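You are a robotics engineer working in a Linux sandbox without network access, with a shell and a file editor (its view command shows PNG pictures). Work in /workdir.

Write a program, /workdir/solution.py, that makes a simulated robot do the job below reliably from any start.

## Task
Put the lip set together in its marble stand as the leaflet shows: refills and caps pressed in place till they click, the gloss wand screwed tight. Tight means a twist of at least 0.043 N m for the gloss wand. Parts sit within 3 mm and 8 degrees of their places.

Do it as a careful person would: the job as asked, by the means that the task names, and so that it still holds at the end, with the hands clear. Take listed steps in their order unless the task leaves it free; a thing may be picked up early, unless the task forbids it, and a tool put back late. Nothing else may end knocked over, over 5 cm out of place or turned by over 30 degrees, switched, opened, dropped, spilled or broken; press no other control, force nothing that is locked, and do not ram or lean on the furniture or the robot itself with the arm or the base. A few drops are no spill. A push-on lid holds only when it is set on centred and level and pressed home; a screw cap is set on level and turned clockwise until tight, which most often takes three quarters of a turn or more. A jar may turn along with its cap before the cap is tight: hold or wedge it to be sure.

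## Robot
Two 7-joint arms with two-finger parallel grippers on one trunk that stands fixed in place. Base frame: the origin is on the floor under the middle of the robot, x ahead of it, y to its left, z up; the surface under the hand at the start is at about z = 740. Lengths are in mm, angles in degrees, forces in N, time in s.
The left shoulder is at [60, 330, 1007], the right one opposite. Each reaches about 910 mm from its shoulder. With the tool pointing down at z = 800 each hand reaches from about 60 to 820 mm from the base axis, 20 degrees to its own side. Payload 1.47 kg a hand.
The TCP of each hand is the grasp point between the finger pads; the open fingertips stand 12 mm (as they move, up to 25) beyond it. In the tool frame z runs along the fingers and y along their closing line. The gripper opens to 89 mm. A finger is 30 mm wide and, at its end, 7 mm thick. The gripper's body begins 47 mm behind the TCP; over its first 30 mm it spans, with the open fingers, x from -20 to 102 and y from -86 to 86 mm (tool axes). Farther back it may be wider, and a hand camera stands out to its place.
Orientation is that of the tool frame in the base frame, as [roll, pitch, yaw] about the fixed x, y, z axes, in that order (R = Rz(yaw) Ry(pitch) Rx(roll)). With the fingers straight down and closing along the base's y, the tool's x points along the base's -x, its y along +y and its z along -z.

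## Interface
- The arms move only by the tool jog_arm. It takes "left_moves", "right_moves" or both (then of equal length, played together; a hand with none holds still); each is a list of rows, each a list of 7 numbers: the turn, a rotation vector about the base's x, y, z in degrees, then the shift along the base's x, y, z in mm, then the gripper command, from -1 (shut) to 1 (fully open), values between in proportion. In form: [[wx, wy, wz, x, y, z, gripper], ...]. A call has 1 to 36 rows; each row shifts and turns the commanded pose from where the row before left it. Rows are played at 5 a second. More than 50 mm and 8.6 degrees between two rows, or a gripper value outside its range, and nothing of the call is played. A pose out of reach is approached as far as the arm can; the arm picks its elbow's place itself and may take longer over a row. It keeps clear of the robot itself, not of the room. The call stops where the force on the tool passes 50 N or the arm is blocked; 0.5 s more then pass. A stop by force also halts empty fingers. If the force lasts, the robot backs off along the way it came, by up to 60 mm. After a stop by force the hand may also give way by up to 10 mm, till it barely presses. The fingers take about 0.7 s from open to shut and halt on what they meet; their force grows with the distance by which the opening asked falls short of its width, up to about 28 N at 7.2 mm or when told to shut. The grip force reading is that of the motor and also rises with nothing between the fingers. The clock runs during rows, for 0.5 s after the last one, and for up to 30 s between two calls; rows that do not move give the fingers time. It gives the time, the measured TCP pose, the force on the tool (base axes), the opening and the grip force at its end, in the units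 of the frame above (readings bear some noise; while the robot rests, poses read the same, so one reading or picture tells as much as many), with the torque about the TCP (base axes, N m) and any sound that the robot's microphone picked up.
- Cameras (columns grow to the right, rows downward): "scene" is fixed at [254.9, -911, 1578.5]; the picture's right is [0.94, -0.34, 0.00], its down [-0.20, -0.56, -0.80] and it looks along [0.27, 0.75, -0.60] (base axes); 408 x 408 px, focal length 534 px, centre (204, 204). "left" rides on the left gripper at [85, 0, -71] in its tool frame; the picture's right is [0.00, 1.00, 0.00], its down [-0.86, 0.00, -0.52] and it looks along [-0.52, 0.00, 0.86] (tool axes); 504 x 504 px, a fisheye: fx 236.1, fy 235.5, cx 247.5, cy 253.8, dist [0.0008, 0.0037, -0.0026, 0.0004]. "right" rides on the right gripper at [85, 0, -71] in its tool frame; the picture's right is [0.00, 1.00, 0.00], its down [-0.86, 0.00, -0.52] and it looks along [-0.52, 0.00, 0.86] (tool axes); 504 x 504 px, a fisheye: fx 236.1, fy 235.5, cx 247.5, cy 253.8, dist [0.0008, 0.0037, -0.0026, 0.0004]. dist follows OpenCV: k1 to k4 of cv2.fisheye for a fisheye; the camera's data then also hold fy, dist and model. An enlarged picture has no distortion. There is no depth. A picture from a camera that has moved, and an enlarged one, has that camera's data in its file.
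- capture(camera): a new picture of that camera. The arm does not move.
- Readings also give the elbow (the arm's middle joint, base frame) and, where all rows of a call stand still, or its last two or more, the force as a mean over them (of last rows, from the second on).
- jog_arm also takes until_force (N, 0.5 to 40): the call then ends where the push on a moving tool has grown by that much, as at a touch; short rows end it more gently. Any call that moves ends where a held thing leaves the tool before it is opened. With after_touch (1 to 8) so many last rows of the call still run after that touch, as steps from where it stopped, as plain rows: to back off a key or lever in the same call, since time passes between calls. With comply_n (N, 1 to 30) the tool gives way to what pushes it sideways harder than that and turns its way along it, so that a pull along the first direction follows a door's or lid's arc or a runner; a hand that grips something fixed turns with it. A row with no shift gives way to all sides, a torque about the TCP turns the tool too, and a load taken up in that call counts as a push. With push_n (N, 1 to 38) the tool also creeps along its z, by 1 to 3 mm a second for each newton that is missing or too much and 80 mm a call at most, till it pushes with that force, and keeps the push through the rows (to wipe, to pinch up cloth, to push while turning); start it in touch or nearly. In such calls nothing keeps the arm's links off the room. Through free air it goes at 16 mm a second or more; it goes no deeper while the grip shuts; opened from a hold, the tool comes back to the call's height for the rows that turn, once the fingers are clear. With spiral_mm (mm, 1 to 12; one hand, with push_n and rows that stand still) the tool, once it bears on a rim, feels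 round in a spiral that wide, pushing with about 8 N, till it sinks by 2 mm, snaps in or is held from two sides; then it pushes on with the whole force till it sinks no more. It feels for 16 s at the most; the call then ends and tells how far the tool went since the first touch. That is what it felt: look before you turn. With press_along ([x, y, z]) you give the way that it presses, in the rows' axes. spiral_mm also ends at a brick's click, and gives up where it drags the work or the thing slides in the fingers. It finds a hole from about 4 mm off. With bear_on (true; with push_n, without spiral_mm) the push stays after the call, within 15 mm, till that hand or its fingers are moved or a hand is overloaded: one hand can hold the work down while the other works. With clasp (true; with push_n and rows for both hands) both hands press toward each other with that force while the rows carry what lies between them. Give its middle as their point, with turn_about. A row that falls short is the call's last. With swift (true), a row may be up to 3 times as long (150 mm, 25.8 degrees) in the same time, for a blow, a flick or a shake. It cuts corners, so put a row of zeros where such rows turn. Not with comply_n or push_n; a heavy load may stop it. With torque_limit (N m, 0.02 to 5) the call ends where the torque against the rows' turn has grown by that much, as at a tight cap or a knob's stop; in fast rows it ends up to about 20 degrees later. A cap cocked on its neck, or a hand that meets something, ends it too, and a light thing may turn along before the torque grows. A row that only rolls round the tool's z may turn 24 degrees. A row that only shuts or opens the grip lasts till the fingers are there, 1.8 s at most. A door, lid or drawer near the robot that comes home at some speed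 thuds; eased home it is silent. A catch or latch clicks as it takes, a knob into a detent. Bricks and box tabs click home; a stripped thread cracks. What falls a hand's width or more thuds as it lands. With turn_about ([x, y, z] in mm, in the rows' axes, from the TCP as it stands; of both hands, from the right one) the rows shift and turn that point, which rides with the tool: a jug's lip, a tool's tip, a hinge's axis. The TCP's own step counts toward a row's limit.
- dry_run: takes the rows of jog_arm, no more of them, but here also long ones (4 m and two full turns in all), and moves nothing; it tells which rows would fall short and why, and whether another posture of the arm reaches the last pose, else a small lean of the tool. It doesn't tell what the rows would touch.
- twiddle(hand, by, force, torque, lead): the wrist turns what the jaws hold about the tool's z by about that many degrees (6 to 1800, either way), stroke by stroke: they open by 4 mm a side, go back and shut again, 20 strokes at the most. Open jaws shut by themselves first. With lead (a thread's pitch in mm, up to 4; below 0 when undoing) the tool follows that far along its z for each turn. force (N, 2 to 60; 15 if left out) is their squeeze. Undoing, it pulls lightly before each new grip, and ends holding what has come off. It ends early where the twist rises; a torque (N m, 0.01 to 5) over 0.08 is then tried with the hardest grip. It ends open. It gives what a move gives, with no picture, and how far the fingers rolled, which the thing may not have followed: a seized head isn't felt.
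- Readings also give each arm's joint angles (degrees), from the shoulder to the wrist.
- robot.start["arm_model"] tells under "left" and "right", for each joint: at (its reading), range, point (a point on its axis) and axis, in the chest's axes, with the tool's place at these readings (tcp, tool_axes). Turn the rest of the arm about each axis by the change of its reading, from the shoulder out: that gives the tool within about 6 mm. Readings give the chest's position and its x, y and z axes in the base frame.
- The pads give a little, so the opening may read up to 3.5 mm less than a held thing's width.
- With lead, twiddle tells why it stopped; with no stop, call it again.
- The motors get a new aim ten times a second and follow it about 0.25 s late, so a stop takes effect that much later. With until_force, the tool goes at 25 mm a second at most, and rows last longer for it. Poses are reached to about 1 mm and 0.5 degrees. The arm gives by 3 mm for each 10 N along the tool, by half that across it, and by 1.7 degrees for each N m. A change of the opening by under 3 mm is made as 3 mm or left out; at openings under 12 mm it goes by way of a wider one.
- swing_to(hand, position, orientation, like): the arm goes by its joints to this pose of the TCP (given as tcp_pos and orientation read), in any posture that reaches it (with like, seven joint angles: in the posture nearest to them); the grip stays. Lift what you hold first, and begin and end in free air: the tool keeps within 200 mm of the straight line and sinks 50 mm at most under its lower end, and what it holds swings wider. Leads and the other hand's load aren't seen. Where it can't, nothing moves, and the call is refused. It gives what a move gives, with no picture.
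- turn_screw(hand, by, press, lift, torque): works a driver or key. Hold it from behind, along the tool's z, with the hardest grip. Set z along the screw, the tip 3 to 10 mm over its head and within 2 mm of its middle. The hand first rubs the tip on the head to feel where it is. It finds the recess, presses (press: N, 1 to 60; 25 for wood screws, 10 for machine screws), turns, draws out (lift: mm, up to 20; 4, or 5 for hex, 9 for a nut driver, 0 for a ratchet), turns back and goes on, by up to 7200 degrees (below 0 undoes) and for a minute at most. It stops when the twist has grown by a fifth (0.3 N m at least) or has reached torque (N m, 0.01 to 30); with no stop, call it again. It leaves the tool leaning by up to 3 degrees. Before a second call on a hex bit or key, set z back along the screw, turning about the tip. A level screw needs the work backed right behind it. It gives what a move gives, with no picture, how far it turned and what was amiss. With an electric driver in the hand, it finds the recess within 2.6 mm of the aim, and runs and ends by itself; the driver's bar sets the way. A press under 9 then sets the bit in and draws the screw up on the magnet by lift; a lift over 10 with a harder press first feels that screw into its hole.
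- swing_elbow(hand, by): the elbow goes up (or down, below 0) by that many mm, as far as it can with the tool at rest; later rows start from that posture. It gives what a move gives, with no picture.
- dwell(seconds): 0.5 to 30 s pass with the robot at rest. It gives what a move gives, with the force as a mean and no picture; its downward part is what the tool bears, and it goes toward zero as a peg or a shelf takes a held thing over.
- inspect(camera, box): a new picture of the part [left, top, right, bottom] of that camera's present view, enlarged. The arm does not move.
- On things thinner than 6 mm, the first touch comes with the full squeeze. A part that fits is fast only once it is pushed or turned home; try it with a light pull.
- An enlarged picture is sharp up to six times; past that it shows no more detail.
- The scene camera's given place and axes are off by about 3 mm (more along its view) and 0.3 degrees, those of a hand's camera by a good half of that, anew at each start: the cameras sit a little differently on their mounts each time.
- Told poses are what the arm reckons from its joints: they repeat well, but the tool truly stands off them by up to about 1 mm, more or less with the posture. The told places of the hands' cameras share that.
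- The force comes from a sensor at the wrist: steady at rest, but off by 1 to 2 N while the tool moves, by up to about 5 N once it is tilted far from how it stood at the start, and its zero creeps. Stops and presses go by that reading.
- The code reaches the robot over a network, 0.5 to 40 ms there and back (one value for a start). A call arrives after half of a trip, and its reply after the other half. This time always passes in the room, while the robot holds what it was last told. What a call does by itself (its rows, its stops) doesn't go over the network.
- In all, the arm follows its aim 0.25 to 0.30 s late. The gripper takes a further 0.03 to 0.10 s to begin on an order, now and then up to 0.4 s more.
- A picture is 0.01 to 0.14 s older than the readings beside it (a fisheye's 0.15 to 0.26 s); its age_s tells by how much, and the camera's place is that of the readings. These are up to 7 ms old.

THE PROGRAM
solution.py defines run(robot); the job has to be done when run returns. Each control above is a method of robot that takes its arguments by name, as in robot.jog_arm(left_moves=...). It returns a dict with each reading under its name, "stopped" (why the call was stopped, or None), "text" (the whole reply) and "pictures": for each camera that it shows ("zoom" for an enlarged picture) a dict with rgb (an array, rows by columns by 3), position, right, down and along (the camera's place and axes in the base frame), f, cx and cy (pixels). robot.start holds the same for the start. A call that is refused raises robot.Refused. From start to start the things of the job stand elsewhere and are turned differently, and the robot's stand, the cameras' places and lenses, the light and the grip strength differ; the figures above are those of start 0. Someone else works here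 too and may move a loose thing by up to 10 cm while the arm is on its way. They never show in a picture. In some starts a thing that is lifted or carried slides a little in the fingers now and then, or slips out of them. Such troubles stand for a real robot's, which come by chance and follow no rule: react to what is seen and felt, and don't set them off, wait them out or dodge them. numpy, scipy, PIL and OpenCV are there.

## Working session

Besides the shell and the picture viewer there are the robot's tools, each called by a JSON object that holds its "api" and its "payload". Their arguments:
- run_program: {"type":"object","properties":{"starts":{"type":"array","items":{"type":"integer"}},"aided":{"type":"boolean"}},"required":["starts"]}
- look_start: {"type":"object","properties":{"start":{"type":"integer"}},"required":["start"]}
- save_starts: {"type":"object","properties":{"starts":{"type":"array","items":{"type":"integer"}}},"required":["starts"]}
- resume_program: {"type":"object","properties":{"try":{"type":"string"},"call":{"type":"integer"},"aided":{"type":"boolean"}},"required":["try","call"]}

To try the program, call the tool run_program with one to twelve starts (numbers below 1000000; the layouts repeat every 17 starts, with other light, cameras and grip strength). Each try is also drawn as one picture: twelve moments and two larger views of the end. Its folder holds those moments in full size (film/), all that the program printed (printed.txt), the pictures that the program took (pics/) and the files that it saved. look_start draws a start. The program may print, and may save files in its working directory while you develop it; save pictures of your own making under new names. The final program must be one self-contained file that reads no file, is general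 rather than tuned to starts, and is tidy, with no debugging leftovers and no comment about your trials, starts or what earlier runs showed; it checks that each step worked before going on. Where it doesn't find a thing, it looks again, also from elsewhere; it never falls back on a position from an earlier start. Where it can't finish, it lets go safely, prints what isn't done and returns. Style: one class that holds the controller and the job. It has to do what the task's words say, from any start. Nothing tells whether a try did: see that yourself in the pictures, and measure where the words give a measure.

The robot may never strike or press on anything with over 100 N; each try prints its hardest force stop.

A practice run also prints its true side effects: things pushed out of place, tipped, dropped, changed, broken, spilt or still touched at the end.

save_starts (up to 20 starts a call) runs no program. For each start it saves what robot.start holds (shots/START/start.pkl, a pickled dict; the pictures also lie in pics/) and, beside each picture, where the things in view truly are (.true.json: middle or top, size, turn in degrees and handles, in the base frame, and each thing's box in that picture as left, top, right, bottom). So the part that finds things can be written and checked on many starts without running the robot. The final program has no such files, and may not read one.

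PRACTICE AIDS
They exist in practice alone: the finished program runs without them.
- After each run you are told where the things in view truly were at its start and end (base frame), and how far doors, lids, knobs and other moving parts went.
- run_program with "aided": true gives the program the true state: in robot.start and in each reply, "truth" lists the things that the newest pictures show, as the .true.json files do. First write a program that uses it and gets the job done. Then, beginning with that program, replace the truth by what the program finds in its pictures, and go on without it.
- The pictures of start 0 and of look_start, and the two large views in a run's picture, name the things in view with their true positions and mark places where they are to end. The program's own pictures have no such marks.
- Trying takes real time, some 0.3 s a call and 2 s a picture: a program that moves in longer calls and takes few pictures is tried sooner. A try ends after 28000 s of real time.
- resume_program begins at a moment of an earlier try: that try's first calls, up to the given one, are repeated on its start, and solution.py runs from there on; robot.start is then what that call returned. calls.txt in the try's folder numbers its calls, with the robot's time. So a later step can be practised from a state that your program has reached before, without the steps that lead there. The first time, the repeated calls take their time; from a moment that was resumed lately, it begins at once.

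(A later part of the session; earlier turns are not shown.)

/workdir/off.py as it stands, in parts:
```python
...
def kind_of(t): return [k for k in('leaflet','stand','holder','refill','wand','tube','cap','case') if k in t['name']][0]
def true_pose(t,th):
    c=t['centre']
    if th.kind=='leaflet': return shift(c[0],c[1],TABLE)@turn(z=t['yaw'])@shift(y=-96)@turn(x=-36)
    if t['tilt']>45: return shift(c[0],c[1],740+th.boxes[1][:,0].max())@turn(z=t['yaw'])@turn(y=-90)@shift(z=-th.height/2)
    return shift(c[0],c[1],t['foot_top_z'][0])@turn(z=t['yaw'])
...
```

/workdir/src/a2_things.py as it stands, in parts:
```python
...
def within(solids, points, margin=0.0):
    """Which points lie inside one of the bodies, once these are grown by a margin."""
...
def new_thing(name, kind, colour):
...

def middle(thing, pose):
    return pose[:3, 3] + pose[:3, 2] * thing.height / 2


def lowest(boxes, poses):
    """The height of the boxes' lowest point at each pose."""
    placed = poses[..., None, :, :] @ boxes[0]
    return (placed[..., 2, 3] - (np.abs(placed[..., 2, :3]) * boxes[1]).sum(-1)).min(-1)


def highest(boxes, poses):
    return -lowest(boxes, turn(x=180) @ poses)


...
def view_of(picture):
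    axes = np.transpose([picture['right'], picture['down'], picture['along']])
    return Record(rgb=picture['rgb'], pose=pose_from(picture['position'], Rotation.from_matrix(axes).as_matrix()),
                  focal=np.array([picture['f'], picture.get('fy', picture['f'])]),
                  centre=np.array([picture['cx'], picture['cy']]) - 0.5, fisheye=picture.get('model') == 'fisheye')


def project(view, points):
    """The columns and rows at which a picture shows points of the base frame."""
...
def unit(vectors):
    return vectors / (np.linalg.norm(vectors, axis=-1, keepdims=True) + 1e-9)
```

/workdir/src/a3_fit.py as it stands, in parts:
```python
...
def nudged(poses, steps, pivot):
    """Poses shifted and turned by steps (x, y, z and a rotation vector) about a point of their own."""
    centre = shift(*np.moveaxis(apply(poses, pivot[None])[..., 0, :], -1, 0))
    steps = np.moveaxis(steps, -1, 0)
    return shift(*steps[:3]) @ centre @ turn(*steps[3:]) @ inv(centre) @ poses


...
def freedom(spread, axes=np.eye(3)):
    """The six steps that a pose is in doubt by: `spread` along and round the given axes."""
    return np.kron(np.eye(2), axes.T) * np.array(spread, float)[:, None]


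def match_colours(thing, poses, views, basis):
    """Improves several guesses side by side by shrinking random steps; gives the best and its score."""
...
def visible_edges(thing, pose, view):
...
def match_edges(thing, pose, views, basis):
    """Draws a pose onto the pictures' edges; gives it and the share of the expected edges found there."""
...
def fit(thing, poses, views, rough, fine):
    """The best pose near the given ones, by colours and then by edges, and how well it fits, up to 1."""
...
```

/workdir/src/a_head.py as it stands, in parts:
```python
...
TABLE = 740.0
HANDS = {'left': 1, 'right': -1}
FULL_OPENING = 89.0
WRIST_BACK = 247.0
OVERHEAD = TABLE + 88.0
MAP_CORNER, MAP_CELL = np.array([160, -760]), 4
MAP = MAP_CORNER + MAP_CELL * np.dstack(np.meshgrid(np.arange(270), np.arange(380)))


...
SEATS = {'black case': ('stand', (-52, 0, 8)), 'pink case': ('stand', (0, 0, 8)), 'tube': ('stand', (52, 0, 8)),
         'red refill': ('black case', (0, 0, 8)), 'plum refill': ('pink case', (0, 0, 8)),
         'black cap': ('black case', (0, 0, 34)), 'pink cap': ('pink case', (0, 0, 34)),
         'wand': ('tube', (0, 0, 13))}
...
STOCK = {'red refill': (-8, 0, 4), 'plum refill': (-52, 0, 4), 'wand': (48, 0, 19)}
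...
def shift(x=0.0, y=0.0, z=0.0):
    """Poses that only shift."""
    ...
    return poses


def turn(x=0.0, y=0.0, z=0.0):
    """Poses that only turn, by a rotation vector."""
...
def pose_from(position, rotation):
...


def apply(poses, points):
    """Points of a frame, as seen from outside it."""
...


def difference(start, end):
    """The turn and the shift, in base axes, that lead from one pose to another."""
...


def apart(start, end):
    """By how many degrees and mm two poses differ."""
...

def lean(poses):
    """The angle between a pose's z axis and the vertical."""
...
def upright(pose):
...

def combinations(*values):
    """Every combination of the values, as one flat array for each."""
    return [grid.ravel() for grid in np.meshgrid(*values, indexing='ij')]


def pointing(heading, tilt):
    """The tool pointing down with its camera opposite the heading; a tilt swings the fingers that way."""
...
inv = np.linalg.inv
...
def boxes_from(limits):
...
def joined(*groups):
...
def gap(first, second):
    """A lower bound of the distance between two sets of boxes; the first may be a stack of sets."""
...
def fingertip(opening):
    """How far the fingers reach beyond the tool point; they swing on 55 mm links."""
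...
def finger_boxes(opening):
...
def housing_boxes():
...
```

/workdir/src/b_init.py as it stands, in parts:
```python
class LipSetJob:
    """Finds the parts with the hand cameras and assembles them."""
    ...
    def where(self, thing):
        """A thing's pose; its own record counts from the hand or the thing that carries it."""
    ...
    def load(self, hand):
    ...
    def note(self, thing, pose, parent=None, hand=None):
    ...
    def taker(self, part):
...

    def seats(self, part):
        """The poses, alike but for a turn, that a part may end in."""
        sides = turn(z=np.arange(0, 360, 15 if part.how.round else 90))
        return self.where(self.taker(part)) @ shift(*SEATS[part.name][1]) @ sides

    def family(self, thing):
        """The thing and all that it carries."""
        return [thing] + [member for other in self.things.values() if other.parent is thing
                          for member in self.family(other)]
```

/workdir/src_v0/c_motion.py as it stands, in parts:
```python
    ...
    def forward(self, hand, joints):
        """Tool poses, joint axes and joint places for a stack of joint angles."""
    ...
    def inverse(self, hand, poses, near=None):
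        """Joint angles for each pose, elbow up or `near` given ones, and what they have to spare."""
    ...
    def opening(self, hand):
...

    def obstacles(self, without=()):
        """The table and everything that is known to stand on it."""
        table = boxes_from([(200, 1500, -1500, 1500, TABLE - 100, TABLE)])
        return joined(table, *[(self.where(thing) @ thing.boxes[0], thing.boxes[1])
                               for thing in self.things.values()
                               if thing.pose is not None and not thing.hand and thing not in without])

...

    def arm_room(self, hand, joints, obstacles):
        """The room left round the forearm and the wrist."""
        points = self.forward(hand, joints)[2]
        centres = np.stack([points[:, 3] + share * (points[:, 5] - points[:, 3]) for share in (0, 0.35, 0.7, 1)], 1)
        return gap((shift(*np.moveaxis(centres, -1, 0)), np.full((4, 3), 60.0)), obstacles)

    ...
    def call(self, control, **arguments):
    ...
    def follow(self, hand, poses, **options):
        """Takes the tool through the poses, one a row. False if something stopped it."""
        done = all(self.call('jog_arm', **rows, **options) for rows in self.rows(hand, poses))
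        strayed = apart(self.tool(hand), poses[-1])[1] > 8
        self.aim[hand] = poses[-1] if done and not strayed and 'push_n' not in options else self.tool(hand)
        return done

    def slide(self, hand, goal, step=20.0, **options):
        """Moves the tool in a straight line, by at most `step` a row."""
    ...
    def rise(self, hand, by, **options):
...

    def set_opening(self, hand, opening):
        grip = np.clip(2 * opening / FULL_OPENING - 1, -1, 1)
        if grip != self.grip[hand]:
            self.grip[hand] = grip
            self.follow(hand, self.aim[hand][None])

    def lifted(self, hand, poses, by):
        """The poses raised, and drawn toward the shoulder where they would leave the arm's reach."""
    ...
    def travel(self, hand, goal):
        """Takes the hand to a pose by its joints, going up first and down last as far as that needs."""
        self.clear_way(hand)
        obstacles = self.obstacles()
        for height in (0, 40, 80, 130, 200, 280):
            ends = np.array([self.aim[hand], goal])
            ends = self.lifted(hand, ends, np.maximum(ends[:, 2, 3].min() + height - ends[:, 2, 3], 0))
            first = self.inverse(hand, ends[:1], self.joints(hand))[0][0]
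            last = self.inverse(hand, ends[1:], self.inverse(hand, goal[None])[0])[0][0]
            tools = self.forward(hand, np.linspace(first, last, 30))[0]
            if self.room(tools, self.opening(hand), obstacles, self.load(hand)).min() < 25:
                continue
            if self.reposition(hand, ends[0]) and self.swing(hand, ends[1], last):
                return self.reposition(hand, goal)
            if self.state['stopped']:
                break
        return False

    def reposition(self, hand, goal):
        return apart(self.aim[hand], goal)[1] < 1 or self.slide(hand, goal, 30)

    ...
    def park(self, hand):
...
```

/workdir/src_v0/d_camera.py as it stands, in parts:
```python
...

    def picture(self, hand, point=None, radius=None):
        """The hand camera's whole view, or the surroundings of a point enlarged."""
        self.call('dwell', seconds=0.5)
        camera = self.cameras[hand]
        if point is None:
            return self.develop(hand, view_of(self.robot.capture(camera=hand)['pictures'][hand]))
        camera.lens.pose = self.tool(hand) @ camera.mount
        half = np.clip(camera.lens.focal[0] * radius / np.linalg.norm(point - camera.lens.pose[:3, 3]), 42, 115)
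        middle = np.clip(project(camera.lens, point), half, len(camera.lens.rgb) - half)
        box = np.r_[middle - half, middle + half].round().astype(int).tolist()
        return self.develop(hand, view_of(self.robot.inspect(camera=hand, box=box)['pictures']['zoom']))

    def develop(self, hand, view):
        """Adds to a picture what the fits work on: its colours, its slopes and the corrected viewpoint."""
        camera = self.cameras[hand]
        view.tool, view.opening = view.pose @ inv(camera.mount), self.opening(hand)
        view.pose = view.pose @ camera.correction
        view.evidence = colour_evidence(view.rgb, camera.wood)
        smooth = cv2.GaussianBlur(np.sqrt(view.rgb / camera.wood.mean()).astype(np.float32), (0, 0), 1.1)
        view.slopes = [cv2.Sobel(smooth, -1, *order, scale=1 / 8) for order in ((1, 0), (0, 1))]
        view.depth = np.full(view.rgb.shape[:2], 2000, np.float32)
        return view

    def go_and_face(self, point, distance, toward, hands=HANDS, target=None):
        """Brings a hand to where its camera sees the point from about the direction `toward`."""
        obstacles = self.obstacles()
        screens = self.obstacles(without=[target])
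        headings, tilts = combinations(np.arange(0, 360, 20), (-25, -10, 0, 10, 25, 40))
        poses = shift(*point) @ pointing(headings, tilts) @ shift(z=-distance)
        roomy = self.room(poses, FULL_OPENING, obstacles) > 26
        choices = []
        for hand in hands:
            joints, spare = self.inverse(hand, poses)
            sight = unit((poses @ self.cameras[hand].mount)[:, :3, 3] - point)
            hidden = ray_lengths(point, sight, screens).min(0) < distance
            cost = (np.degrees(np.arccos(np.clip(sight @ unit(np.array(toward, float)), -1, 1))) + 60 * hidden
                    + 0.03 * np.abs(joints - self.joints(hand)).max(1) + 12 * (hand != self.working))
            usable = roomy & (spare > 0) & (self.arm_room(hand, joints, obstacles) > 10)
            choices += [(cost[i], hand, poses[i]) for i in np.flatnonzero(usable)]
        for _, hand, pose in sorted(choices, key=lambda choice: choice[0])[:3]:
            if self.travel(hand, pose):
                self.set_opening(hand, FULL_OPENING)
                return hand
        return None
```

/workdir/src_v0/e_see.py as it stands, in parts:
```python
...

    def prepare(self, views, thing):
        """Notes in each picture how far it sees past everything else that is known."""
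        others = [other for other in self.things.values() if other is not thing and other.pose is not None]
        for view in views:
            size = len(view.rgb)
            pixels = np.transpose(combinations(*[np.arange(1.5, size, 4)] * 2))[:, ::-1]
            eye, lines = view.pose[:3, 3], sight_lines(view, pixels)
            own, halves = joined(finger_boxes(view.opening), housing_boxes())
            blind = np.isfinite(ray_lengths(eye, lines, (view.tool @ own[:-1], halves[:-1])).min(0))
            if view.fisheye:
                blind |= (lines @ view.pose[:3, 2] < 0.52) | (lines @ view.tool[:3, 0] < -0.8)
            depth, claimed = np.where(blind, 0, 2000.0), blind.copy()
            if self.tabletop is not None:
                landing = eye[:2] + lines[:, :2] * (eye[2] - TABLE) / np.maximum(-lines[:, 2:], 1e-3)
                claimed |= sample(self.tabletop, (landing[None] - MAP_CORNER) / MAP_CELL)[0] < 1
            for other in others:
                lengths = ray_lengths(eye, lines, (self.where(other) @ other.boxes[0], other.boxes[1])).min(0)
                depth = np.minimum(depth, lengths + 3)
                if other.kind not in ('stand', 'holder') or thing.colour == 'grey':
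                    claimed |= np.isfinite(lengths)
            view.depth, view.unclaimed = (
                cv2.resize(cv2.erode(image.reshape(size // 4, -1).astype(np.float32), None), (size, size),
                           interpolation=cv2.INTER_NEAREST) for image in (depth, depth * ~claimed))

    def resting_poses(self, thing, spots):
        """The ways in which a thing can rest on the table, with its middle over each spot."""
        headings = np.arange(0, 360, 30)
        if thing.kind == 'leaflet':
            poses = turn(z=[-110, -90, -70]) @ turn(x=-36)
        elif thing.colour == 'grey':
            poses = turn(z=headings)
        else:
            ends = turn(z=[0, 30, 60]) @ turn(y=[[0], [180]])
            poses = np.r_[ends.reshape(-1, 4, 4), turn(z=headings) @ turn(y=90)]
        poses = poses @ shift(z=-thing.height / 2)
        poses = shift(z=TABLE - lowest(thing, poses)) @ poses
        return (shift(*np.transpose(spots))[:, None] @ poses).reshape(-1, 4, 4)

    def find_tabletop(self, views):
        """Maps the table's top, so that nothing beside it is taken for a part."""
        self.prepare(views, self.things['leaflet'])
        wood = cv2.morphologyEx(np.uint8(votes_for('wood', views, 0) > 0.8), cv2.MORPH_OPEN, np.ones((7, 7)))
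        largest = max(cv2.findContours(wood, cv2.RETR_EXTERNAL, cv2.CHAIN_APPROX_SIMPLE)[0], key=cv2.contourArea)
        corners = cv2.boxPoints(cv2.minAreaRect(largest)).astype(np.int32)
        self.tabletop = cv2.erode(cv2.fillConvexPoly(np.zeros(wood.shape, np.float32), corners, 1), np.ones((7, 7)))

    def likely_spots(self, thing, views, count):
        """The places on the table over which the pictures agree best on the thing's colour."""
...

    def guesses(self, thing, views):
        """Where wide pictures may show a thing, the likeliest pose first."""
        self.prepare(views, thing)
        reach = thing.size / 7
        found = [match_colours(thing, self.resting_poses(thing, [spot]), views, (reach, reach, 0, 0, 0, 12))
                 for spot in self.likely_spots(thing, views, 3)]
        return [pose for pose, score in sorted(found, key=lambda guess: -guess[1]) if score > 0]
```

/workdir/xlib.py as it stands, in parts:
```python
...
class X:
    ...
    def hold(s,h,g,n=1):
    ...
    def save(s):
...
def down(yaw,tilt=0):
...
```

```bash
cd /workdir/src; python - <<'E'
s=open('a_head.py').read()
s=s.replace("OVERHEAD = TABLE + 88.0\n","OVERHEAD = TABLE + 88.0\nUP = np.array([0.0, 0.0, 1.0])\nGOOD_FIT, FAIR_FIT = 0.62, 0.45\n")
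s=s.replace('''def combinations(''','''def rolled(pose, toward):
    """The pose turned about its own z axis till its x axis comes nearest to a direction."""
    x, y = toward @ pose[:3, :2]
    return pose @ turn(z=np.degrees(np.arctan2(y, x)))


def combinations(''',1)
s=s.rstrip()+'''


def hand_boxes(opening):
    poses, halves = housing_boxes()
    return joined(finger_boxes(opening), (poses, halves + 5))
'''
open('a_head.py','w').write(s)

s=open('c_motion.py').read()
a=s.index('    def obstacles'); b=s.index('    def arm_room')
s=s[:a]+'''    def obstacles(self, without=(), floor=TABLE):
        """Everything that is known to stand on the table, and all below the floor."""
        return joined(boxes_from([(200, 1500, -1500, 1500, TABLE - 100, floor)]),
                      *[(self.where(thing) @ thing.boxes[0], thing.boxes[1]) for thing in self.things.values()
                        if thing.pose is not None and not thing.hand and thing not in without])

    def room(self, poses, opening, obstacles, load=None):
        """The room left round the hand and its load at each pose."""
        own, halves = hand_boxes(opening)
        if load:
            own, halves = joined((own, halves), (load.pose @ load.boxes[0], load.boxes[1]))
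        return np.concatenate([gap((poses[first:first + 200, None] @ own, halves), obstacles)
                               for first in range(0, len(poses), 200)])

'''+s[b:]
s=s.replace('''        self.aim[hand] = poses[-1] if done and not strayed and 'push_n' not in options else self.tool(hand)
''','''        gave_way = 'push_n' in options or 'comply_n' in options
        self.aim[hand] = poses[-1] if done and not strayed and not gave_way else self.tool(hand)
''')
s=s.replace('''    def set_opening(''','''    def settle(self, hand, goal, **options):
        """Slides to a pose and takes out what the arm falls short by."""
        if not self.slide(hand, goal, 10, **options):
            return False
        for _ in range(2):
            rotation, offset = difference(self.tool(hand), goal)
            if np.linalg.norm(offset[:2]) > 0.25:
                self.slide(hand, shift(*offset) @ self.aim[hand])
        return True

    def set_opening(''')
s=s.replace('''        obstacles = self.obstacles()
        for height in (0, 40''','''        obstacles = self.obstacles(floor=OVERHEAD)
        for height in (0, 40''')
s=s.replace('''    def reposition(''','''    def carry(self, hand, goal):
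        """Takes the held part to a tool pose gently, and no higher than the things on its way demand."""
        part, start = self.load(hand), self.aim[hand]
        first = self.inverse(hand, start[None], self.joints(hand))[0][0]
        last = self.inverse(hand, goal[None])[0][0] if apart(start, goal)[0] > 20 else first
        last = self.inverse(hand, goal[None], last)[0][0]
        count = int(max(apart(start, goal)[1] / 16, np.abs(last - first).sum() / 12, apart(start, goal)[0] / 4)) + 2
        path = self.forward(hand, np.linspace(first, last, count))[0]
        path[[0, -1]] = start, goal
        feet = np.linspace(*[middle(part, pose @ part.pose) for pose in (start, goal)], count)
        path[:, :3, 3] += feet - middle(part, path @ part.pose)
        levels, obstacles = np.arange(0, 200, 8), self.obstacles()
        blocked = [self.room(shift(z=level) @ path, part.how.width, obstacles, part) < 12 for level in levels]
        needed = (np.array(blocked) * (levels + 8)[:, None]).max(0)
        heights = (needed - 10 * np.abs(np.subtract.outer(range(count), range(count)))).max(1)
        path = self.lifted(hand, path, heights)
        if not self.slide(hand, shift(z=min(heights[0], 62)) @ start, 8) or not self.slide(hand, path[0]):
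            return False
        if any(self.robot.dry_run(**rows).get(f'{hand} hand would fall short')
               for rows in self.rows(hand, path[::count // 36 + 1])):
            return self.travel(hand, goal)
        return self.follow(hand, path[1:]) and self.reposition(hand, goal)

    def reposition(''')
open('c_motion.py','w').write(s)

s=open('a2_things.py').read()
s=s.replace('''def middle(thing, pose):
    return pose[:3, 3] + pose[:3, 2] * thing.height / 2''','''def middle(thing, poses):
    return poses[..., :3, 3] + poses[..., :3, 2] * thing.height / 2''')
open('a2_things.py','w').write(s)

s=open('d_camera.py').read()
s=s.replace('''    def picture(self''','''    def calibrate(self, hand):
        """Corrects a camera's place on its hand by where it shows the open fingers."""
        pads = apply(self.tool(hand), np.array([[0, -48, -5], [0, 48, -5]]))
        views = [self.picture(hand, pad, 26) for pad in pads]
        expected = views[0].tool @ pose_from((0, 0, 0), [[0, 1, 0], [0, 0, 1], [1, 0, 0]])
        fingers = new_thing('fingers', 'fingers', 'black')
        seen, support = match_edges(fingers, expected, views, freedom((2.5, 2.5, 2.5, 0, 0, 0)))
        if support > 0.35:
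            eye = views[0].tool @ self.cameras[hand].mount
            self.cameras[hand].correction = inv(eye) @ expected @ inv(seen) @ eye

    def picture(self''')
s=s.replace('''    def develop(''','''    def close_up(self, hand, thing):
        return self.picture(hand, middle(thing, self.where(thing)), 0.5 * thing.size + 20)

    def develop(''')
s=s.replace('''        obstacles = self.obstacles()
        screens = self.obstacles(without=[target])
        headings, tilts = combinations(np.arange(0, 360, 20), (-25, -10, 0, 10, 25, 40))
        poses = shift(*point) @ pointing(headings, tilts) @ shift(z=-distance)
''','''        obstacles = self.obstacles(floor=OVERHEAD)
        screens = self.obstacles(without=self.family(target) if target else ())
        headings, tilts, extras = combinations(np.arange(0, 360, 20), (-25, -10, 0, 10, 25, 40), (0, 45))
        poses = shift(*point) @ pointing(headings, tilts) @ shift(z=-distance - extras)
''').replace("+ 12 * (hand != self.working))","+ 12 * (hand != self.working) + 0.2 * extras)")
open('d_camera.py','w').write(s)

s=open('e_see.py').read()
s=s.replace('''    def prepare(self, views, thing):
        """Notes in each picture how far it sees past everything else that is known."""
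        others = [other for other in self.things.values() if other is not thing and other.pose is not None]''','''    def prepare(self, views, thing, without=()):
        """Notes in each picture how far it sees past everything else that is known."""
        others = [other for other in self.things.values() if other.pose is not None and other not in (thing, *without)]''')
a=s.index('    def resting_poses'); b=s.index('    def find_tabletop')
s=s[:a]+'''    def resting_poses(self, thing, spot):
        """The ways in which a thing can rest on the table, or on a tray there, with its middle over a spot."""
        headings, level = np.arange(0, 360, 30), TABLE
        if thing.kind == 'leaflet':
            poses = turn(z=[-110, -90, -70]) @ turn(x=-36)
        elif thing.how is None:
            poses = turn(z=headings)
        else:
            ends = turn(z=[0, 30, 60]) @ turn(y=[[0], [180]])
            poses = np.r_[ends.reshape(-1, 4, 4), turn(z=headings) @ turn(y=90)]
            for tray in (self.things['stand'], self.things['holder']):
                base = tray.solids[:1]
                if tray.pose is not None and within(base, apply(inv(tray.pose), np.array([[*spot, TABLE + 8]])))[0]:
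                    level = TABLE + base[0].rings[-1, 0]
        poses = poses @ shift(z=-thing.height / 2)
        return shift(*spot, level - lowest(thing.boxes, poses)) @ poses

'''+s[b:]
a=s.index('    def guesses')
s=s[:a]+'''    def guesses(self, thing, views):
        """Where wide pictures may show a thing, the likeliest pose first."""
        self.prepare(views, thing, self.family(thing))
        basis = freedom((thing.size / 7, thing.size / 7, 0, 0, 0, 12))
        starts = [self.resting_poses(thing, spot) for spot in self.likely_spots(thing, views, 3)]
        found = [match_colours(thing, poses, views, basis) for poses in starts]
        found += [match_colours(thing, home[None], views, basis / 5) for _, home in self.homes(thing)]
        return [pose for pose, score in sorted(found, key=lambda guess: -guess[1]) if score > 0]

    def homes(self, thing):
        """The things that are made to carry a part, each with the part's pose there."""
        places = [('holder', STOCK[thing.name])] if thing.name in STOCK else []
        if thing.how and (self.taker(thing).kind == 'stand' or self.taker(thing).fast):
            places.append(SEATS[thing.name])
        return [(self.things[name], self.where(self.things[name]) @ shift(*place)) for name, place in places
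                if self.things[name].pose is not None]

    def bearer(self, thing, pose):
        """The thing that carries a part at this pose, if it sits there as it should."""
        for bearer, home in self.homes(thing):
            offset = inv(home) @ pose
            if np.hypot(*offset[:2, 3]) < 3.5 and -3 < offset[2, 3] < thing.how.loose + 3 and lean(offset) < 8:
                return bearer
        return None

    def survey(self, places):
        """Wide pictures from above of places on the table."""
        views = []
        for x, y in places:
            hand = self.go_and_face(np.array([x, y, TABLE]), 300, UP, sorted(HANDS, reverse=y < 0)[:1])
            hand = hand or self.go_and_face(np.array([x, y, TABLE]), 300, UP)
            if hand:
                views.append(self.picture(hand))
        return views

    def take_stock(self):
        """Gets a first idea of where everything is."""
        for hand in HANDS:
            self.calibrate(hand)
        views = [self.develop(hand, view_of(self.robot.start['pictures'][hand])) for hand in HANDS]
        views += self.survey(OVERVIEW)
        self.find_tabletop(views)
        holder = self.things['holder']
        for thing in self.things.values():
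            if thing.name not in STOCK:
                thing.pose = next(iter(self.guesses(thing, views)), None)
            elif holder.pose is not None:
                self.note(thing, holder.pose @ shift(*STOCK[thing.name]), holder)

    def recognise(self, thing, views):
        """Settles a thing's pose from close views, whichever way round it lies. False if it is not in them."""
        self.prepare(views, thing)
        pose = self.where(thing)
        flipped = pose @ (shift(z=thing.height) @ turn(y=180) if thing.how else turn(z=180))
        level = freedom((1.5, 1.5, 1, 0.3, 0.3, 3))
        fits = [fit(thing, start[None], views, freedom((4, 4, 0, 0, 0, 10)), level) for start in (pose, flipped)]
        if thing.how and max(found.quality for found in fits) < GOOD_FIT:
            starts = np.r_[pose[None], self.resting_poses(thing, middle(thing, pose)[:2])]
            fits.append(fit(thing, starts, views, freedom((9, 9, 0, 0, 0, 15)), level))
            fits.append(fit(thing, starts, views, freedom((9, 9, 8, 18, 18, 18)), freedom((1.5, 1.5, 1.5, 3, 3, 3))))
            fits[-1].quality -= 0.04
        best = max(fits, key=lambda found: found.quality)
        if best.quality < FAIR_FIT:
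            return False
        pose = rolled(best.pose, UP) if thing.how and thing.how.round and not upright(best.pose) else best.pose
        self.note(thing, pose, self.bearer(thing, pose))
        return True

    def refit(self, hand, thing):
        """Sharpens a thing's pose by one look from where the hand is. False if it is not about there."""
        pose, views = self.where(thing), [self.close_up(hand, thing)]
        self.prepare(views, thing)
        if thing.hand:
            axes = self.tool(hand)[:3, :3]
            rough, fine = freedom((4, 0, 4, 0, 8, 0), axes), freedom((1.5, 0.3, 1.5, 0.3, 1.5, 0.3), axes)
        else:
            rough, fine = freedom((4, 4, 0, 0, 0, 4)), freedom((1.5, 1.5, 1, 0.4, 0.4, 2))
        best = fit(thing, pose[None], views, None, fine)
        if best.quality < GOOD_FIT:
            best = max(best, fit(thing, pose[None], views, rough, fine), key=lambda found: found.quality)
        if best.quality < FAIR_FIT:
            return False
        self.note(thing, rolled(best.pose, pose[:3, 0]) if thing.how and thing.how.round else best.pose,
                  thing.parent, thing.hand)
        return True

    def examine(self, thing):
        """Looks closely from two sides at a thing, and at what it stands in."""
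        subjects = [self.base_of(thing), thing] if thing.parent else [thing]
        pose = self.where(thing)
        way = self.where(subjects[0])[:2, 1] if upright(pose) else pose[:2, 2]
        pictures = []
        for side in (1, -1):
            hand = self.go_and_face(middle(thing, pose), 115, (*side * way, 1.3), target=thing)
            if hand:
                pictures.append([self.close_up(hand, subject) for subject in subjects])
        return bool(pictures) and all(map(self.recognise, subjects, zip(*pictures)))

    def locate(self, thing):
        """Makes sure where a thing is. If it has gone, searches near its last place, then the whole table."""
        searches = [OVERVIEW, np.add(OVERVIEW, (-70, 0)) * (1, 1.8)]
        if thing.pose is not None:
            if self.examine(thing):
                return True
            if thing.parent and self.locate(self.base_of(thing)) and self.examine(thing):
                return True
            searches.insert(0, self.where(thing)[:2, 3] + [(-60, -70), (-60, 70)])
        for places in searches:
            for pose in self.guesses(thing, self.survey(places))[:3]:
                self.note(thing, pose)
                if self.examine(thing):
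                    return True
        return False
'''
open('e_see.py','w').write(s)
s=open('a_head.py').read()
s=s.replace("MAP_CORNER, MAP_CELL =","OVERVIEW = [(470, 220), (700, 220), (470, -220), (700, -220)]\nMAP_CORNER, MAP_CELL =")
open('a_head.py','w').write(s)
s=open('b_init.py').read()
s=s.replace('''    def family(''','''    def base_of(self, thing):
        return self.base_of(thing.parent) if thing.parent else thing

    def family(''')
a=s.index('    def seats'); b=s.index('    def base_of')
s=s[:a]+'''    def seat(self, part):
        """The berth that a part is to end in, with the poses, alike but for a turn, that it may have there."""
        poses = shift(*SEATS[part.name][1]) @ turn(z=np.arange(0, 360, 15 if part.how.round else 90))
        return Record(parent=self.taker(part), poses=poses, sunk=part.how.sunk, drop=part.how.drop)

    def poses_at(self, berth):
        return berth.poses if berth.parent is None else self.where(berth.parent) @ berth.poses

'''+s[b:]
open('b_init.py','w').write(s)
E
cat > a4_holds.py <<'E'


# Holds

def finger_gap(thing, pose, tools):
    """How far the fingers, shut on a part or just open, stay above its lowest point."""
    fingers = joined(finger_boxes(thing.how.width), finger_boxes(thing.how.width + 14))
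    return lowest(fingers, tools) - lowest(thing.boxes, pose)


def holds_for(part, start, goal, berth):
    """For each side and slant the best tool pose on a part that is to go from one pose to another.

    Gives these holds in the part's frame, their costs and how far above the goal each has to let go.
    """
    how, tip, found = part.how, fingertip(part.how.width), []
    across, along = combinations(np.arange(-24, 25, 2), np.arange(-10, part.height + 10, 1.5))
    lines = [0] if how.round else np.multiply([-0.35, 0, 0.35], how.width)
    band = np.transpose(combinations(lines, [0], np.arange(*how.band) + 0.5))
    sides = np.arange(0, 360, 15 if how.round and upright(start) else 90)
    for slant in range(-180, 180, 15):
        holds = shift(across, 0, along) @ pointing(0, slant) @ shift(z=-tip)
        x, _, z = np.moveaxis(apply(inv(holds), band), -1, 0)
        touched = (np.abs(x) < 13) & (z < tip - 1.5) & (z > tip - 35)
        contact = touched.sum(1) / len(lines)
        depth = tip - apply(inv(holds), np.outer([0, part.height], UP))[..., 2].min(1)
        quality = 2 * np.maximum(18 - contact, 0) + 0.1 * depth + 0.3 * np.abs((x * touched).sum(1)) / (touched.sum(1) + 1)
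        firm = (contact >= 7) & (depth < 55)
        for side in sides if firm.any() else []:
            turned = turn(z=side) @ holds[firm]
            if min(lean(start @ turned[0]), lean(goal @ turned[0])) < 100:
                continue
            short = np.maximum(berth.sunk + 2.5 - finger_gap(part, goal, goal @ turned), 0)
            usable = (finger_gap(part, start, start @ turned) > 2.5) & (short <= berth.drop)
            cost = np.where(usable, quality[firm] + (short > 0) * (25 + short), np.inf)
            if usable.any():
                found.append((turned[cost.argmin()], cost.min(), short[cost.argmin()]))
    return [np.array(column) for column in zip(*found)]
E
cat > f_plan.py <<'E'

    # Planning

    def effort(self, hand, part, tools):
        """What it costs to grip or let go of a part at each tool pose, and the joint angles there."""
        _, first, index = np.unique(tools.reshape(len(tools), -1).round(2) + 0.0, axis=0,
                                    return_index=True, return_inverse=True)
        tools, obstacles = tools[first], self.obstacles(without=self.family(part))
        joints, spare = self.inverse(hand, tools)
        spare = np.minimum(spare, self.inverse(hand, shift(z=65) @ tools, joints)[1])
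        fits, roomy = (self.room(tools, part.how.width + extra, obstacles) > 1 for extra in (8, 20))
        cost = 0.15 * (180 - lean(tools)) + 0.5 * np.maximum(20 - spare, 0) + 10 * ~roomy
        cost[~fits | (spare <= 0) | (self.arm_room(hand, joints, obstacles) < 10)] = np.inf
        return cost[index.ravel()], joints[index.ravel()]

    def plan(self, part, start, berth):
        """The hand and the hold that take a part from a pose to a berth most easily, or None."""
        goals, plans = self.poses_at(berth), []
        options = holds_for(part, start, goals[0], berth)
        for hand in HANDS if options else ():
            pick_costs, pick_joints = self.effort(hand, part, start @ options[0])
            usable = np.isfinite(pick_costs)
            if not usable.any():
                continue
            holds, hold_costs, shorts = (column[usable] for column in options)
            tools = shift(z=shorts)[:, None] @ goals @ holds[:, None]
            costs, joints = self.effort(hand, part, tools.reshape(-1, 4, 4))
            turning = np.abs(joints.reshape(len(holds), -1, 7) - pick_joints[usable, None]).max(2)
            totals = (costs.reshape(turning.shape) + 0.03 * turning).min(1) + hold_costs + pick_costs[usable]
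            plans.append(Record(hand=hand, hold=holds[totals.argmin()], berth=berth,
                                cost=totals.min() + 3 * (hand != self.working)))
        return min((plan for plan in plans if np.isfinite(plan.cost)), key=lambda plan: plan.cost, default=None)

    def free_spots(self, part):
        """Roomy places on the table that both hands reach, the nearest to the part first."""
        spots = shift(*combinations(np.arange(400, 640, 40), np.arange(-200, 201, 40)), TABLE + 30)
        room = gap((spots[:, None], np.array([[1.0, 1, 1]])), self.obstacles(self.family(part), floor=TABLE - 99))
        cost = np.linalg.norm(spots[:, :2, 3] - self.where(part)[:2, 3], axis=1) - 6 * np.minimum(room, 100)
        return spots[np.argsort(cost)][np.sort(cost) < np.inf][:3, :2, 3]

    def plan_detour(self, part):
        """A plan that sets a part down on the table where it is easier to take on, or None."""
        start = self.where(part)
        attitudes = [turn(z=heading) @ turn(y=90) @ turn(z=roll)
                     for heading in (180, 0, 90, 270, 135, 225, 45, 315) for roll in (0, 90, 180, 270)]
        if part.kind != 'wand':
            attitudes = [turn(z=heading) for heading in (0, 30, 60, 90, 180, 270)] + attitudes
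        for spot in self.free_spots(part):
            for attitude in attitudes:
                if attitude[2, :3] @ start[2, :3] < -0.1:
                    continue
                pose = attitude @ shift(z=-part.height / 2)
                pose = shift(*spot, TABLE - lowest(part.boxes, pose)) @ pose
                plan = self.plan(part, start, Record(parent=None, poses=pose[None], sunk=0, drop=0))
                if plan and self.plan(part, pose, self.seat(part)):
                    return plan
        return None

    def shortfall(self, part, goal, berth):
        """How far above its goal the held part has to be let go, for the fingers' sake."""
        return max(berth.sunk + 1.5 - finger_gap(part, goal, goal @ inv(part.pose)), 0)

    def easiest_goal(self, part, berth):
        """The number of the berth's pose that the held part reaches most easily, or None."""
        goals = self.poses_at(berth)
        short = self.shortfall(part, goals[0], berth)
        costs, joints = self.effort(part.hand, part, shift(z=short) @ goals @ inv(part.pose))
        costs += 0.05 * np.abs(joints - self.joints(part.hand)).max(1)
        return costs.argmin() if np.isfinite(costs.min()) and short < berth.drop + 4 else None
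E
cat > g_job.py <<'E'

    # Handling

    def hover(self, hand, tool, level):
        """The tool pose raised till the whole hand is above a level."""
        return self.lifted(hand, tool, max(level - lowest(hand_boxes(20), tool), 0))

    def free_opening(self, part, tool):
        """How wide the fingers can stand round a part."""
        obstacles = self.obstacles(without=self.family(part))
        return next((part.how.width + extra for extra in (20, 14)
                     if self.room(tool[None], part.how.width + extra, obstacles)[0] > 1), part.how.width + 8)

    def take(self, part, plan):
        """Grips a part, looking at it again on the way down. False if it is not in the hand after that."""
        hand = plan.hand
        if not self.travel(hand, self.hover(hand, self.where(part) @ plan.hold, OVERHEAD + 28)):
            return False
        self.set_opening(hand, self.free_opening(part, self.where(part) @ plan.hold))
        if not self.refit(hand, part):
            return False
        top = highest(part.boxes, self.where(part)) + 4
        near = self.hover(hand, self.where(part) @ plan.hold, top)
        if self.slide(hand, near, 5, until_force=6) and self.refit(hand, part):
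            tool = self.where(part) @ plan.hold
            if (self.settle(hand, shift(z=near[2, 3] - tool[2, 3]) @ tool)
                    and self.rise(hand, tool[2, 3] - near[2, 3], step=3, until_force=5)):
                pose = self.where(part)
                self.set_opening(hand, 0)
                if abs(self.opening(hand) - part.how.width + 1) < 3.5:
                    self.note(part, pose, hand=hand)
                    part.pose = squared(part, part.pose)
                    return True
                self.set_opening(hand, self.free_opening(part, tool))
        self.slide(hand, near)
        return False

    def still_held(self, part):
        """False, and a note of where it fell, if the part has left the fingers."""
        if part.hand and self.opening(part.hand) < part.how.width - 5:
            self.note(part, self.resting_poses(part, middle(part, self.where(part))[:2])[-1])
        return bool(part.hand)

    def let_go(self, part, pose):
        """Opens the fingers round a part that comes to rest at this pose, and lifts the hand clear."""
        hand = part.hand
        self.set_opening(hand, self.free_opening(part, self.tool(hand)))
        self.note(part, pose, self.bearer(part, pose))
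        self.rise(hand, max(highest(part.boxes, pose) + 8 - lowest(finger_boxes(20), self.tool(hand)), 10), step=8)

    def lookout(self, part, goal, berth):
        """The tool pose from which the camera sees both the held part and its berth."""
        around = self.family(self.base_of(berth.parent)) if berth.parent else []
        level = max([TABLE] + [highest(thing.boxes, self.where(thing)) for thing in around]) + 14
        tool = goal @ inv(part.pose)
        tool = self.lifted(part.hand, tool, level - lowest(part.boxes, goal))
        sight = unit((tool @ self.cameras[part.hand].mount)[:3, 3] - goal[:3, 3])
        if berth.parent and sight[2] > 0.92:
            tool = shift(*-40 * unit(tool[:2, 2])) @ tool
        return tool

    def follow_up(self, hand, thing):
        """Finds a thing that has been moved, without moving the hand."""
        before = thing.pose
        for pose in self.guesses(thing, [self.picture(hand)])[:2]:
            thing.pose = pose
            if self.recognise(thing, [self.close_up(hand, thing)]):
                return True
        thing.pose = before
        return False

    def deliver(self, part, berth):
        """Carries the held part to a berth and sets it in. Gives the pose that it rests at there, or None."""
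        hand = part.hand
        for _ in range(5):
            choice = self.easiest_goal(part, berth)
            if choice is None:
                break
            arrived = self.carry(hand, self.lookout(part, self.poses_at(berth)[choice], berth))
            if not self.still_held(part):
                break
            if not arrived:
                continue
            self.refit(hand, part)
            if berth.parent and not self.refit(hand, berth.parent):
                if self.follow_up(hand, self.base_of(berth.parent)):
                    continue
                break
            goal = self.poses_at(berth)[choice]
            if self.insert(part, goal, berth):
                return goal
            if not self.still_held(part):
                break
        return None

    def insert(self, part, goal, berth):
        """Lowers the held part onto its goal, feeling for the way in if it meets a rim."""
        hand, how = part.hand, part.how
        goal = goal @ inv(turn(*[0, 0, 0]))
        tool, short = goal @ inv(part.pose), self.shortfall(part, goal, berth)
        entry, rest = (how.entry, max(short, how.loose)) if berth.parent else (0, short)
        above = shift(z=self.aim[hand][2, 3] - tool[2, 3]) @ tool
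        if not (self.slide(hand, above, 10) and self.slide(hand, shift(z=entry + 8) @ tool, 4, until_force=5)
                and self.settle(hand, shift(z=entry + 4) @ tool)):
            return False
        self.rise(hand, (short or -1.5) - entry - 4, step=1.5, until_force=5, comply_n=2)
        if self.still_held(part) and berth.parent and self.tool(hand)[2, 3] - tool[2, 3] > rest + 3:
            self.follow(hand, np.array([self.aim[hand]] * 3), push_n=8, press_along=[0, 0, -1], spiral_mm=3)
        return self.still_held(part) and self.tool(hand)[2, 3] - tool[2, 3] < rest + 3

    def press(self, part):
        """Presses the held part down, harder step by step, till it clicks."""
        hand = part.hand
        limit = self.tool(hand)[2, 3] - part.how.loose - 4
        for force in (10, 14, 17, 20, 23, 26):
            if self.clicked() or self.tool(hand)[2, 3] < limit:
                break
            self.follow(hand, np.array([self.aim[hand]] * 8), push_n=force, press_along=[0, 0, -1], comply_n=2)
        return self.clicked()

    def clicked(self):
        return any('snap' in sound or 'click' in sound for sound in self.sounds)

    def screw(self, part):
        """Turns the held wand clockwise till it is tight."""
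        hand = part.hand
        if lean(self.tool(hand)) < 176:
            return False
        self.call('twiddle', hand=hand, by=900, force=15, torque=0.06, lead=2)
        self.aim[hand] = self.tool(hand)
        self.grip[hand] = 2 * self.opening(hand) / FULL_OPENING - 1
        return 'torque' in str(self.state['stopped'])

    def fasten(self, part, goal):
        if part.how.fastening is None:
            return True
        if self.shortfall(part, goal, self.seat(part)) > 0.5:
            return False
        return self.press(part) if part.how.fastening == 'press' else self.screw(part)

    # The job

    def install(self, part):
        """Does one step of the leaflet, and takes it up again from whatever state a mishap leaves."""
        for _ in range(12):
            if not self.locate(part):
                return False
            start, seated = self.where(part), part.parent is self.taker(part)
            part.fast = seated and (part.fast or part.how.fastening is None)
            if part.fast:
                return True
            origin = Record(parent=part.parent, poses=part.pose[None], sunk=part.how.sunk * seated, drop=0)
            plan = self.plan(part, start, origin if seated else self.seat(part)) or self.plan_detour(part)
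            self.sounds.clear()
            if plan is None or not self.take(part, plan):
                continue
            goal = self.where(part) if seated else self.deliver(part, plan.berth)
            if goal is not None and plan.berth.parent:
                part.fast = self.fasten(part, goal)
            if goal is None and part.hand:
                goal = self.deliver(part, origin)
            if part.hand:
                self.let_go(part, self.where(part) if goal is None else goal)
        return False

    def run(self):
        self.take_stock()
        steps = list(SEATS)
        if self.locate(self.things['stand']):
            while steps and self.install(self.things[steps[0]]):
                steps.pop(0)
        for hand in HANDS:
            self.park(hand)
        if steps:
            print('Not done:', ', '.join(steps))
E
cat >> a4_holds.py <<'E'


def squared(part, pose):
    """A part's pose in the tool frame, once the shut fingers have centred it and lined it up."""
    if part.how.round:
        pose = rolled(pose, np.cross((0, 1, 0), pose[:3, 2]))
    facing = pose[:3, np.abs(pose[1, :2]).argmax()]
    steps = np.degrees(np.cross(facing * np.sign(facing[1]), (0, 1, 0)))
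    return nudged(pose, np.r_[0, -middle(part, pose)[1], 0, steps], UP * part.height / 2)
E
cat > z_run.py <<'E'


def run(robot):
    LipSetJob(robot).run()
E
```

```text
(no output)
```

```bash
cd /workdir/src; sed -i '/goal = goal @ inv(turn(\*\[0, 0, 0\]))/d' g_job.py
cat > x_dev.py <<'E'


import time, pickle, traceback
from PIL import Image
np.set_printoptions(precision=1,suppress=True,linewidth=200)
LOG=open('log.txt','w'); DEPTH=[0]; SPY=[None]; FITS=[]
def log(*a): print('%5.0f %4d'%(SPY[0].t,SPY[0].n),'  '*DEPTH[0]+' '.join(str(x) for x in a),file=LOG,flush=True)
class Spy:
    def __init__(s,r): s.r=r; s.start=r.start; s.Refused=r.Refused; s.t=0; s.n=0; s.now=[]; s.known={}; s.last=r.start; s.pics=0; s.wait=0
    def __getattr__(s,k):
        def f(**a):
            s.n+=1; t0=time.time()
            try: rep=getattr(s.r,k)(**a)
            except s.r.Refused as e: log('REFUSED',k,str(e)[:150]); raise
            s.wait+=time.time()-t0
            if k in('capture','inspect'): s.now=rep.get('truth') or []; s.pics+=1
            elif k=='dry_run':
                bad=[(x,str(v)[:150]) for x,v in rep.items() if 'short' in x and v]
                if bad: log('DRY',bad)
            else:
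                s.t=rep.get('t',s.t); s.last=rep
                h=a.get('hand') or ('left' if 'left_moves' in a else 'right')
                opts={x:v for x,v in a.items() if x in('push_n','spiral_mm','torque_limit','comply_n')}
                extra={x:v for x,v in rep.items() if not x.startswith(('left','right','chest')) and x not in('t','text','truth','pictures','stopped','taken')}
                if rep.get('stopped') or extra or opts: log('>',k,opts or '',rep[h+'_tcp_pos'],'F',rep[h+'_force'],'T',rep[h+'_wrist_torque'],'w',rep[h+'_width'],str(rep['stopped'] or '')[:90],extra or '')
            return rep
        return f
def versus(j,th):
    if th.pose is None: return 'nowhere'
    P=j.where(th); c=middle(th,P); T=[t for t in SPY[0].now if th.kind in t['name'] and not(th.kind=='refill' and 'holder' in t['name'])]
    s='%s lean %.1f in %s'%(c,lean(P),th.hand or (th.parent and th.parent.name))
    if not T: return s
    t=min(T,key=lambda t:np.linalg.norm(t['centre']-c)); return s+' err %s tilt %s'%(c-t['centre'],t['tilt'])
def overlay(th,pose,views,name):
    ims=[]
    for v in views:
        im=v.rgb.copy(); p,_=visible_edges(th,pose,v)
        for u in project(v,apply(pose,p)): cv2.circle(im,tuple(int(np.clip(round(a*16),-9999,99999)) for a in u),11,(0,255,0),-1,cv2.LINE_AA,4)
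        ims.append(im)
    Image.fromarray(np.hstack(ims)).save(name,quality=88)
_fit=fit
def fit(thing,poses,views,rough,fine):
    r=_fit(thing,poses,views,rough,fine); FITS.append((r,views)); return r
def wrap(name,quiet=False):
    f=getattr(LipSetJob,name)
    def g(j,*a,**k):
        th=next((x for x in a if isinstance(x,Record) and hasattr(x,'kind')),None); label=name+' '+(th.name if th else '')+' '+' '.join(x for x in a if isinstance(x,str))
        if not quiet: log(label,'{')
        if name in('refit','recognise'): FITS.clear(); before=j.where(th); snap={n:(t.pose,t.parent and t.parent.name,t.hand,t.fast) for n,t in j.things.items()}
        DEPTH[0]+=not quiet; t0=time.process_time()
        try: r=f(j,*a,**k)
        finally: DEPTH[0]-=not quiet
        out=r if isinstance(r,(bool,np.bool_)) or r is None else ''
        if name in('refit','recognise'):
            best,views=max(FITS,key=lambda x:x[0].quality); tag='%04d_%s'%(SPY[0].n,th.name.replace(' ','_'))
            overlay(th,best.pose,views,'fit_%s.jpg'%tag)
            pickle.dump(dict(op=name,name=th.name,snap=snap,state={k:v for k,v in j.state.items() if k.startswith(('left','right'))},tabletop=j.tabletop>0,truth=SPY[0].now,views=[{k:v for k,v in vars(v).items() if k in('pose','focal','centre','fisheye','tool','opening','number','wood')} for v in views]),open('fit_%s.pkl'%tag,'wb'))
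            out='%s [%s] moved %s -> %s'%(r,' '.join('%.2f/%.2f'%(x.support,x.colour) for x,_ in FITS),middle(th,j.where(th))-middle(th,before),versus(j,th)); FITS.clear()
        if name.startswith('plan') and r: 
            T=j.where(th)@r.hold; out='%s cost %.0f pick tilt %.0f hold %s lean %.0f cpu %.1f'%(r.hand,r.cost,180-lean(T),r.hold[:3,3],180-lean(r.hold),time.process_time()-t0)
        if name=='guesses': out=[middle(th,p).round() for p in r]
        if name=='calibrate': c=j.cameras[a[0]]; out=(c.mount@c.correction@inv(c.mount))[:3,3]
        if name in('travel','carry','go_and_face','settle','still_held') and r: return r
        log('}' if not quiet else '',label,out); return r
    setattr(LipSetJob,name,g)
for n in 'install locate take deliver insert fasten plan_detour follow_up'.split(): wrap(n)
for n in 'calibrate guesses recognise refit plan travel carry go_and_face settle still_held let_go'.split(): wrap(n,True)
_dev=LipSetJob.develop
def develop(j,hand,view): view.number=SPY[0].n; view.wood=j.cameras[hand].wood; return _dev(j,hand,view)
LipSetJob.develop=develop
def run(robot):
    SPY[0]=Spy(robot); t0=time.time()
    try: LipSetJob(SPY[0]).run()
    except Exception: log(traceback.format_exc()); print(traceback.format_exc()[-300:])
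    log('END real %.0f wait %.0f cpu %.0f pics %d'%(time.time()-t0,SPY[0].wait,time.process_time(),SPY[0].pics))
E
cat > ../build.sh <<'E'
#!/bin/bash
cd /workdir/src; cat a_head.py a2_things.py a3_fit.py a4_holds.py b_init.py c_motion.py d_camera.py e_see.py f_plan.py g_job.py ${1:-x_dev.py} > ../solution.py; python -m py_compile ../solution.py
E
chmod +x ../build.sh; ../build.sh; cd ..; sed -i "s/^PARTS=.*/PARTS='a_head a2_things a3_fit a4_holds b_init c_motion d_camera e_see f_plan g_job'.split()/" off.py
cat > t_plan.py <<'E'
from off import *
import json
def world(s):
    j=LipSetJob(Record(start=pickle.load(open(f'/workdir/shots/{s}/start.pkl','rb'))))
    T={}
    for f in glob.glob(f'/workdir/shots/{s}/pics/*.true.json'):
        d=json.load(open(f)); d=d if isinstance(d,list) else d.get('things',d)
        for t in d: T[(t['name'],tuple(t['centre']))]=t
    for t in T.values():
        k=kind_of(t); c=[a for a in j.things.values() if a.kind==k and a.pose is None]
        if c and k not in('refill','wand'): c[0].pose=true_pose(t,c[0])
    H=j.things['holder']
    if H.pose is not None:
        for n in STOCK: j.note(j.things[n],H.pose@shift(*STOCK[n]),H)
    return j
if __name__=='__main__':
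  for s in map(int,sys.argv[1:]):
    j=world(s); line=[]; t0=time.time()
    for n in SEATS:
        p=j.things[n]
        if p.pose is None or j.things['stand'].pose is None: line.append(n+' unseen'); p.pose=None if j.things['stand'].pose is None else j.note(p,j.poses_at(j.seat(p))[0],j.taker(p)) or p.pose; continue
        r=j.plan(p,j.where(p),j.seat(p))
        line.append('%s %s'%(n[:1]+p.kind[:3],'%s%.0f/%.0f/%.0f'%(r.hand[0],r.cost,180-lean(j.where(p)@r.hold),180-lean(r.hold)) if r else 'NONE' if not j.plan_detour(p) else 'DETOUR'))
        j.note(p,j.poses_at(j.seat(p))[0],j.taker(p))
    print(s,'%.0fs'%(time.time()-t0),' | '.join(line),flush=True)
E
ulimit -v 3500000; export OMP_NUM_THREADS=1 OPENBLAS_NUM_THREADS=1; timeout 500 python t_plan.py 7 0 10
```

```text
7 6s bcas l21/0/0 | pcas l20/0/0 | ttub r7/0/0 | rref r19/0/0 | pref r19/0/0 | bcap DETOUR | pcap DETOUR | wwan r6/0/0
0 3s bcas r60/30/30 | pcas l20/0/0 | ttub l17/30/30 | rref r19/0/0 | pref r19/0/0 | bcap l27/30/60 | pcap r30/30/60 | wwan r11/15/15
10 15s bcas l59/75/75 | pcas l33/15/15 | ttub l16/15/15 | rref l32/30/30 | pref l28/15/15 | bcap l23/15/75 | pcap NONE | wwan l15/30/30
```

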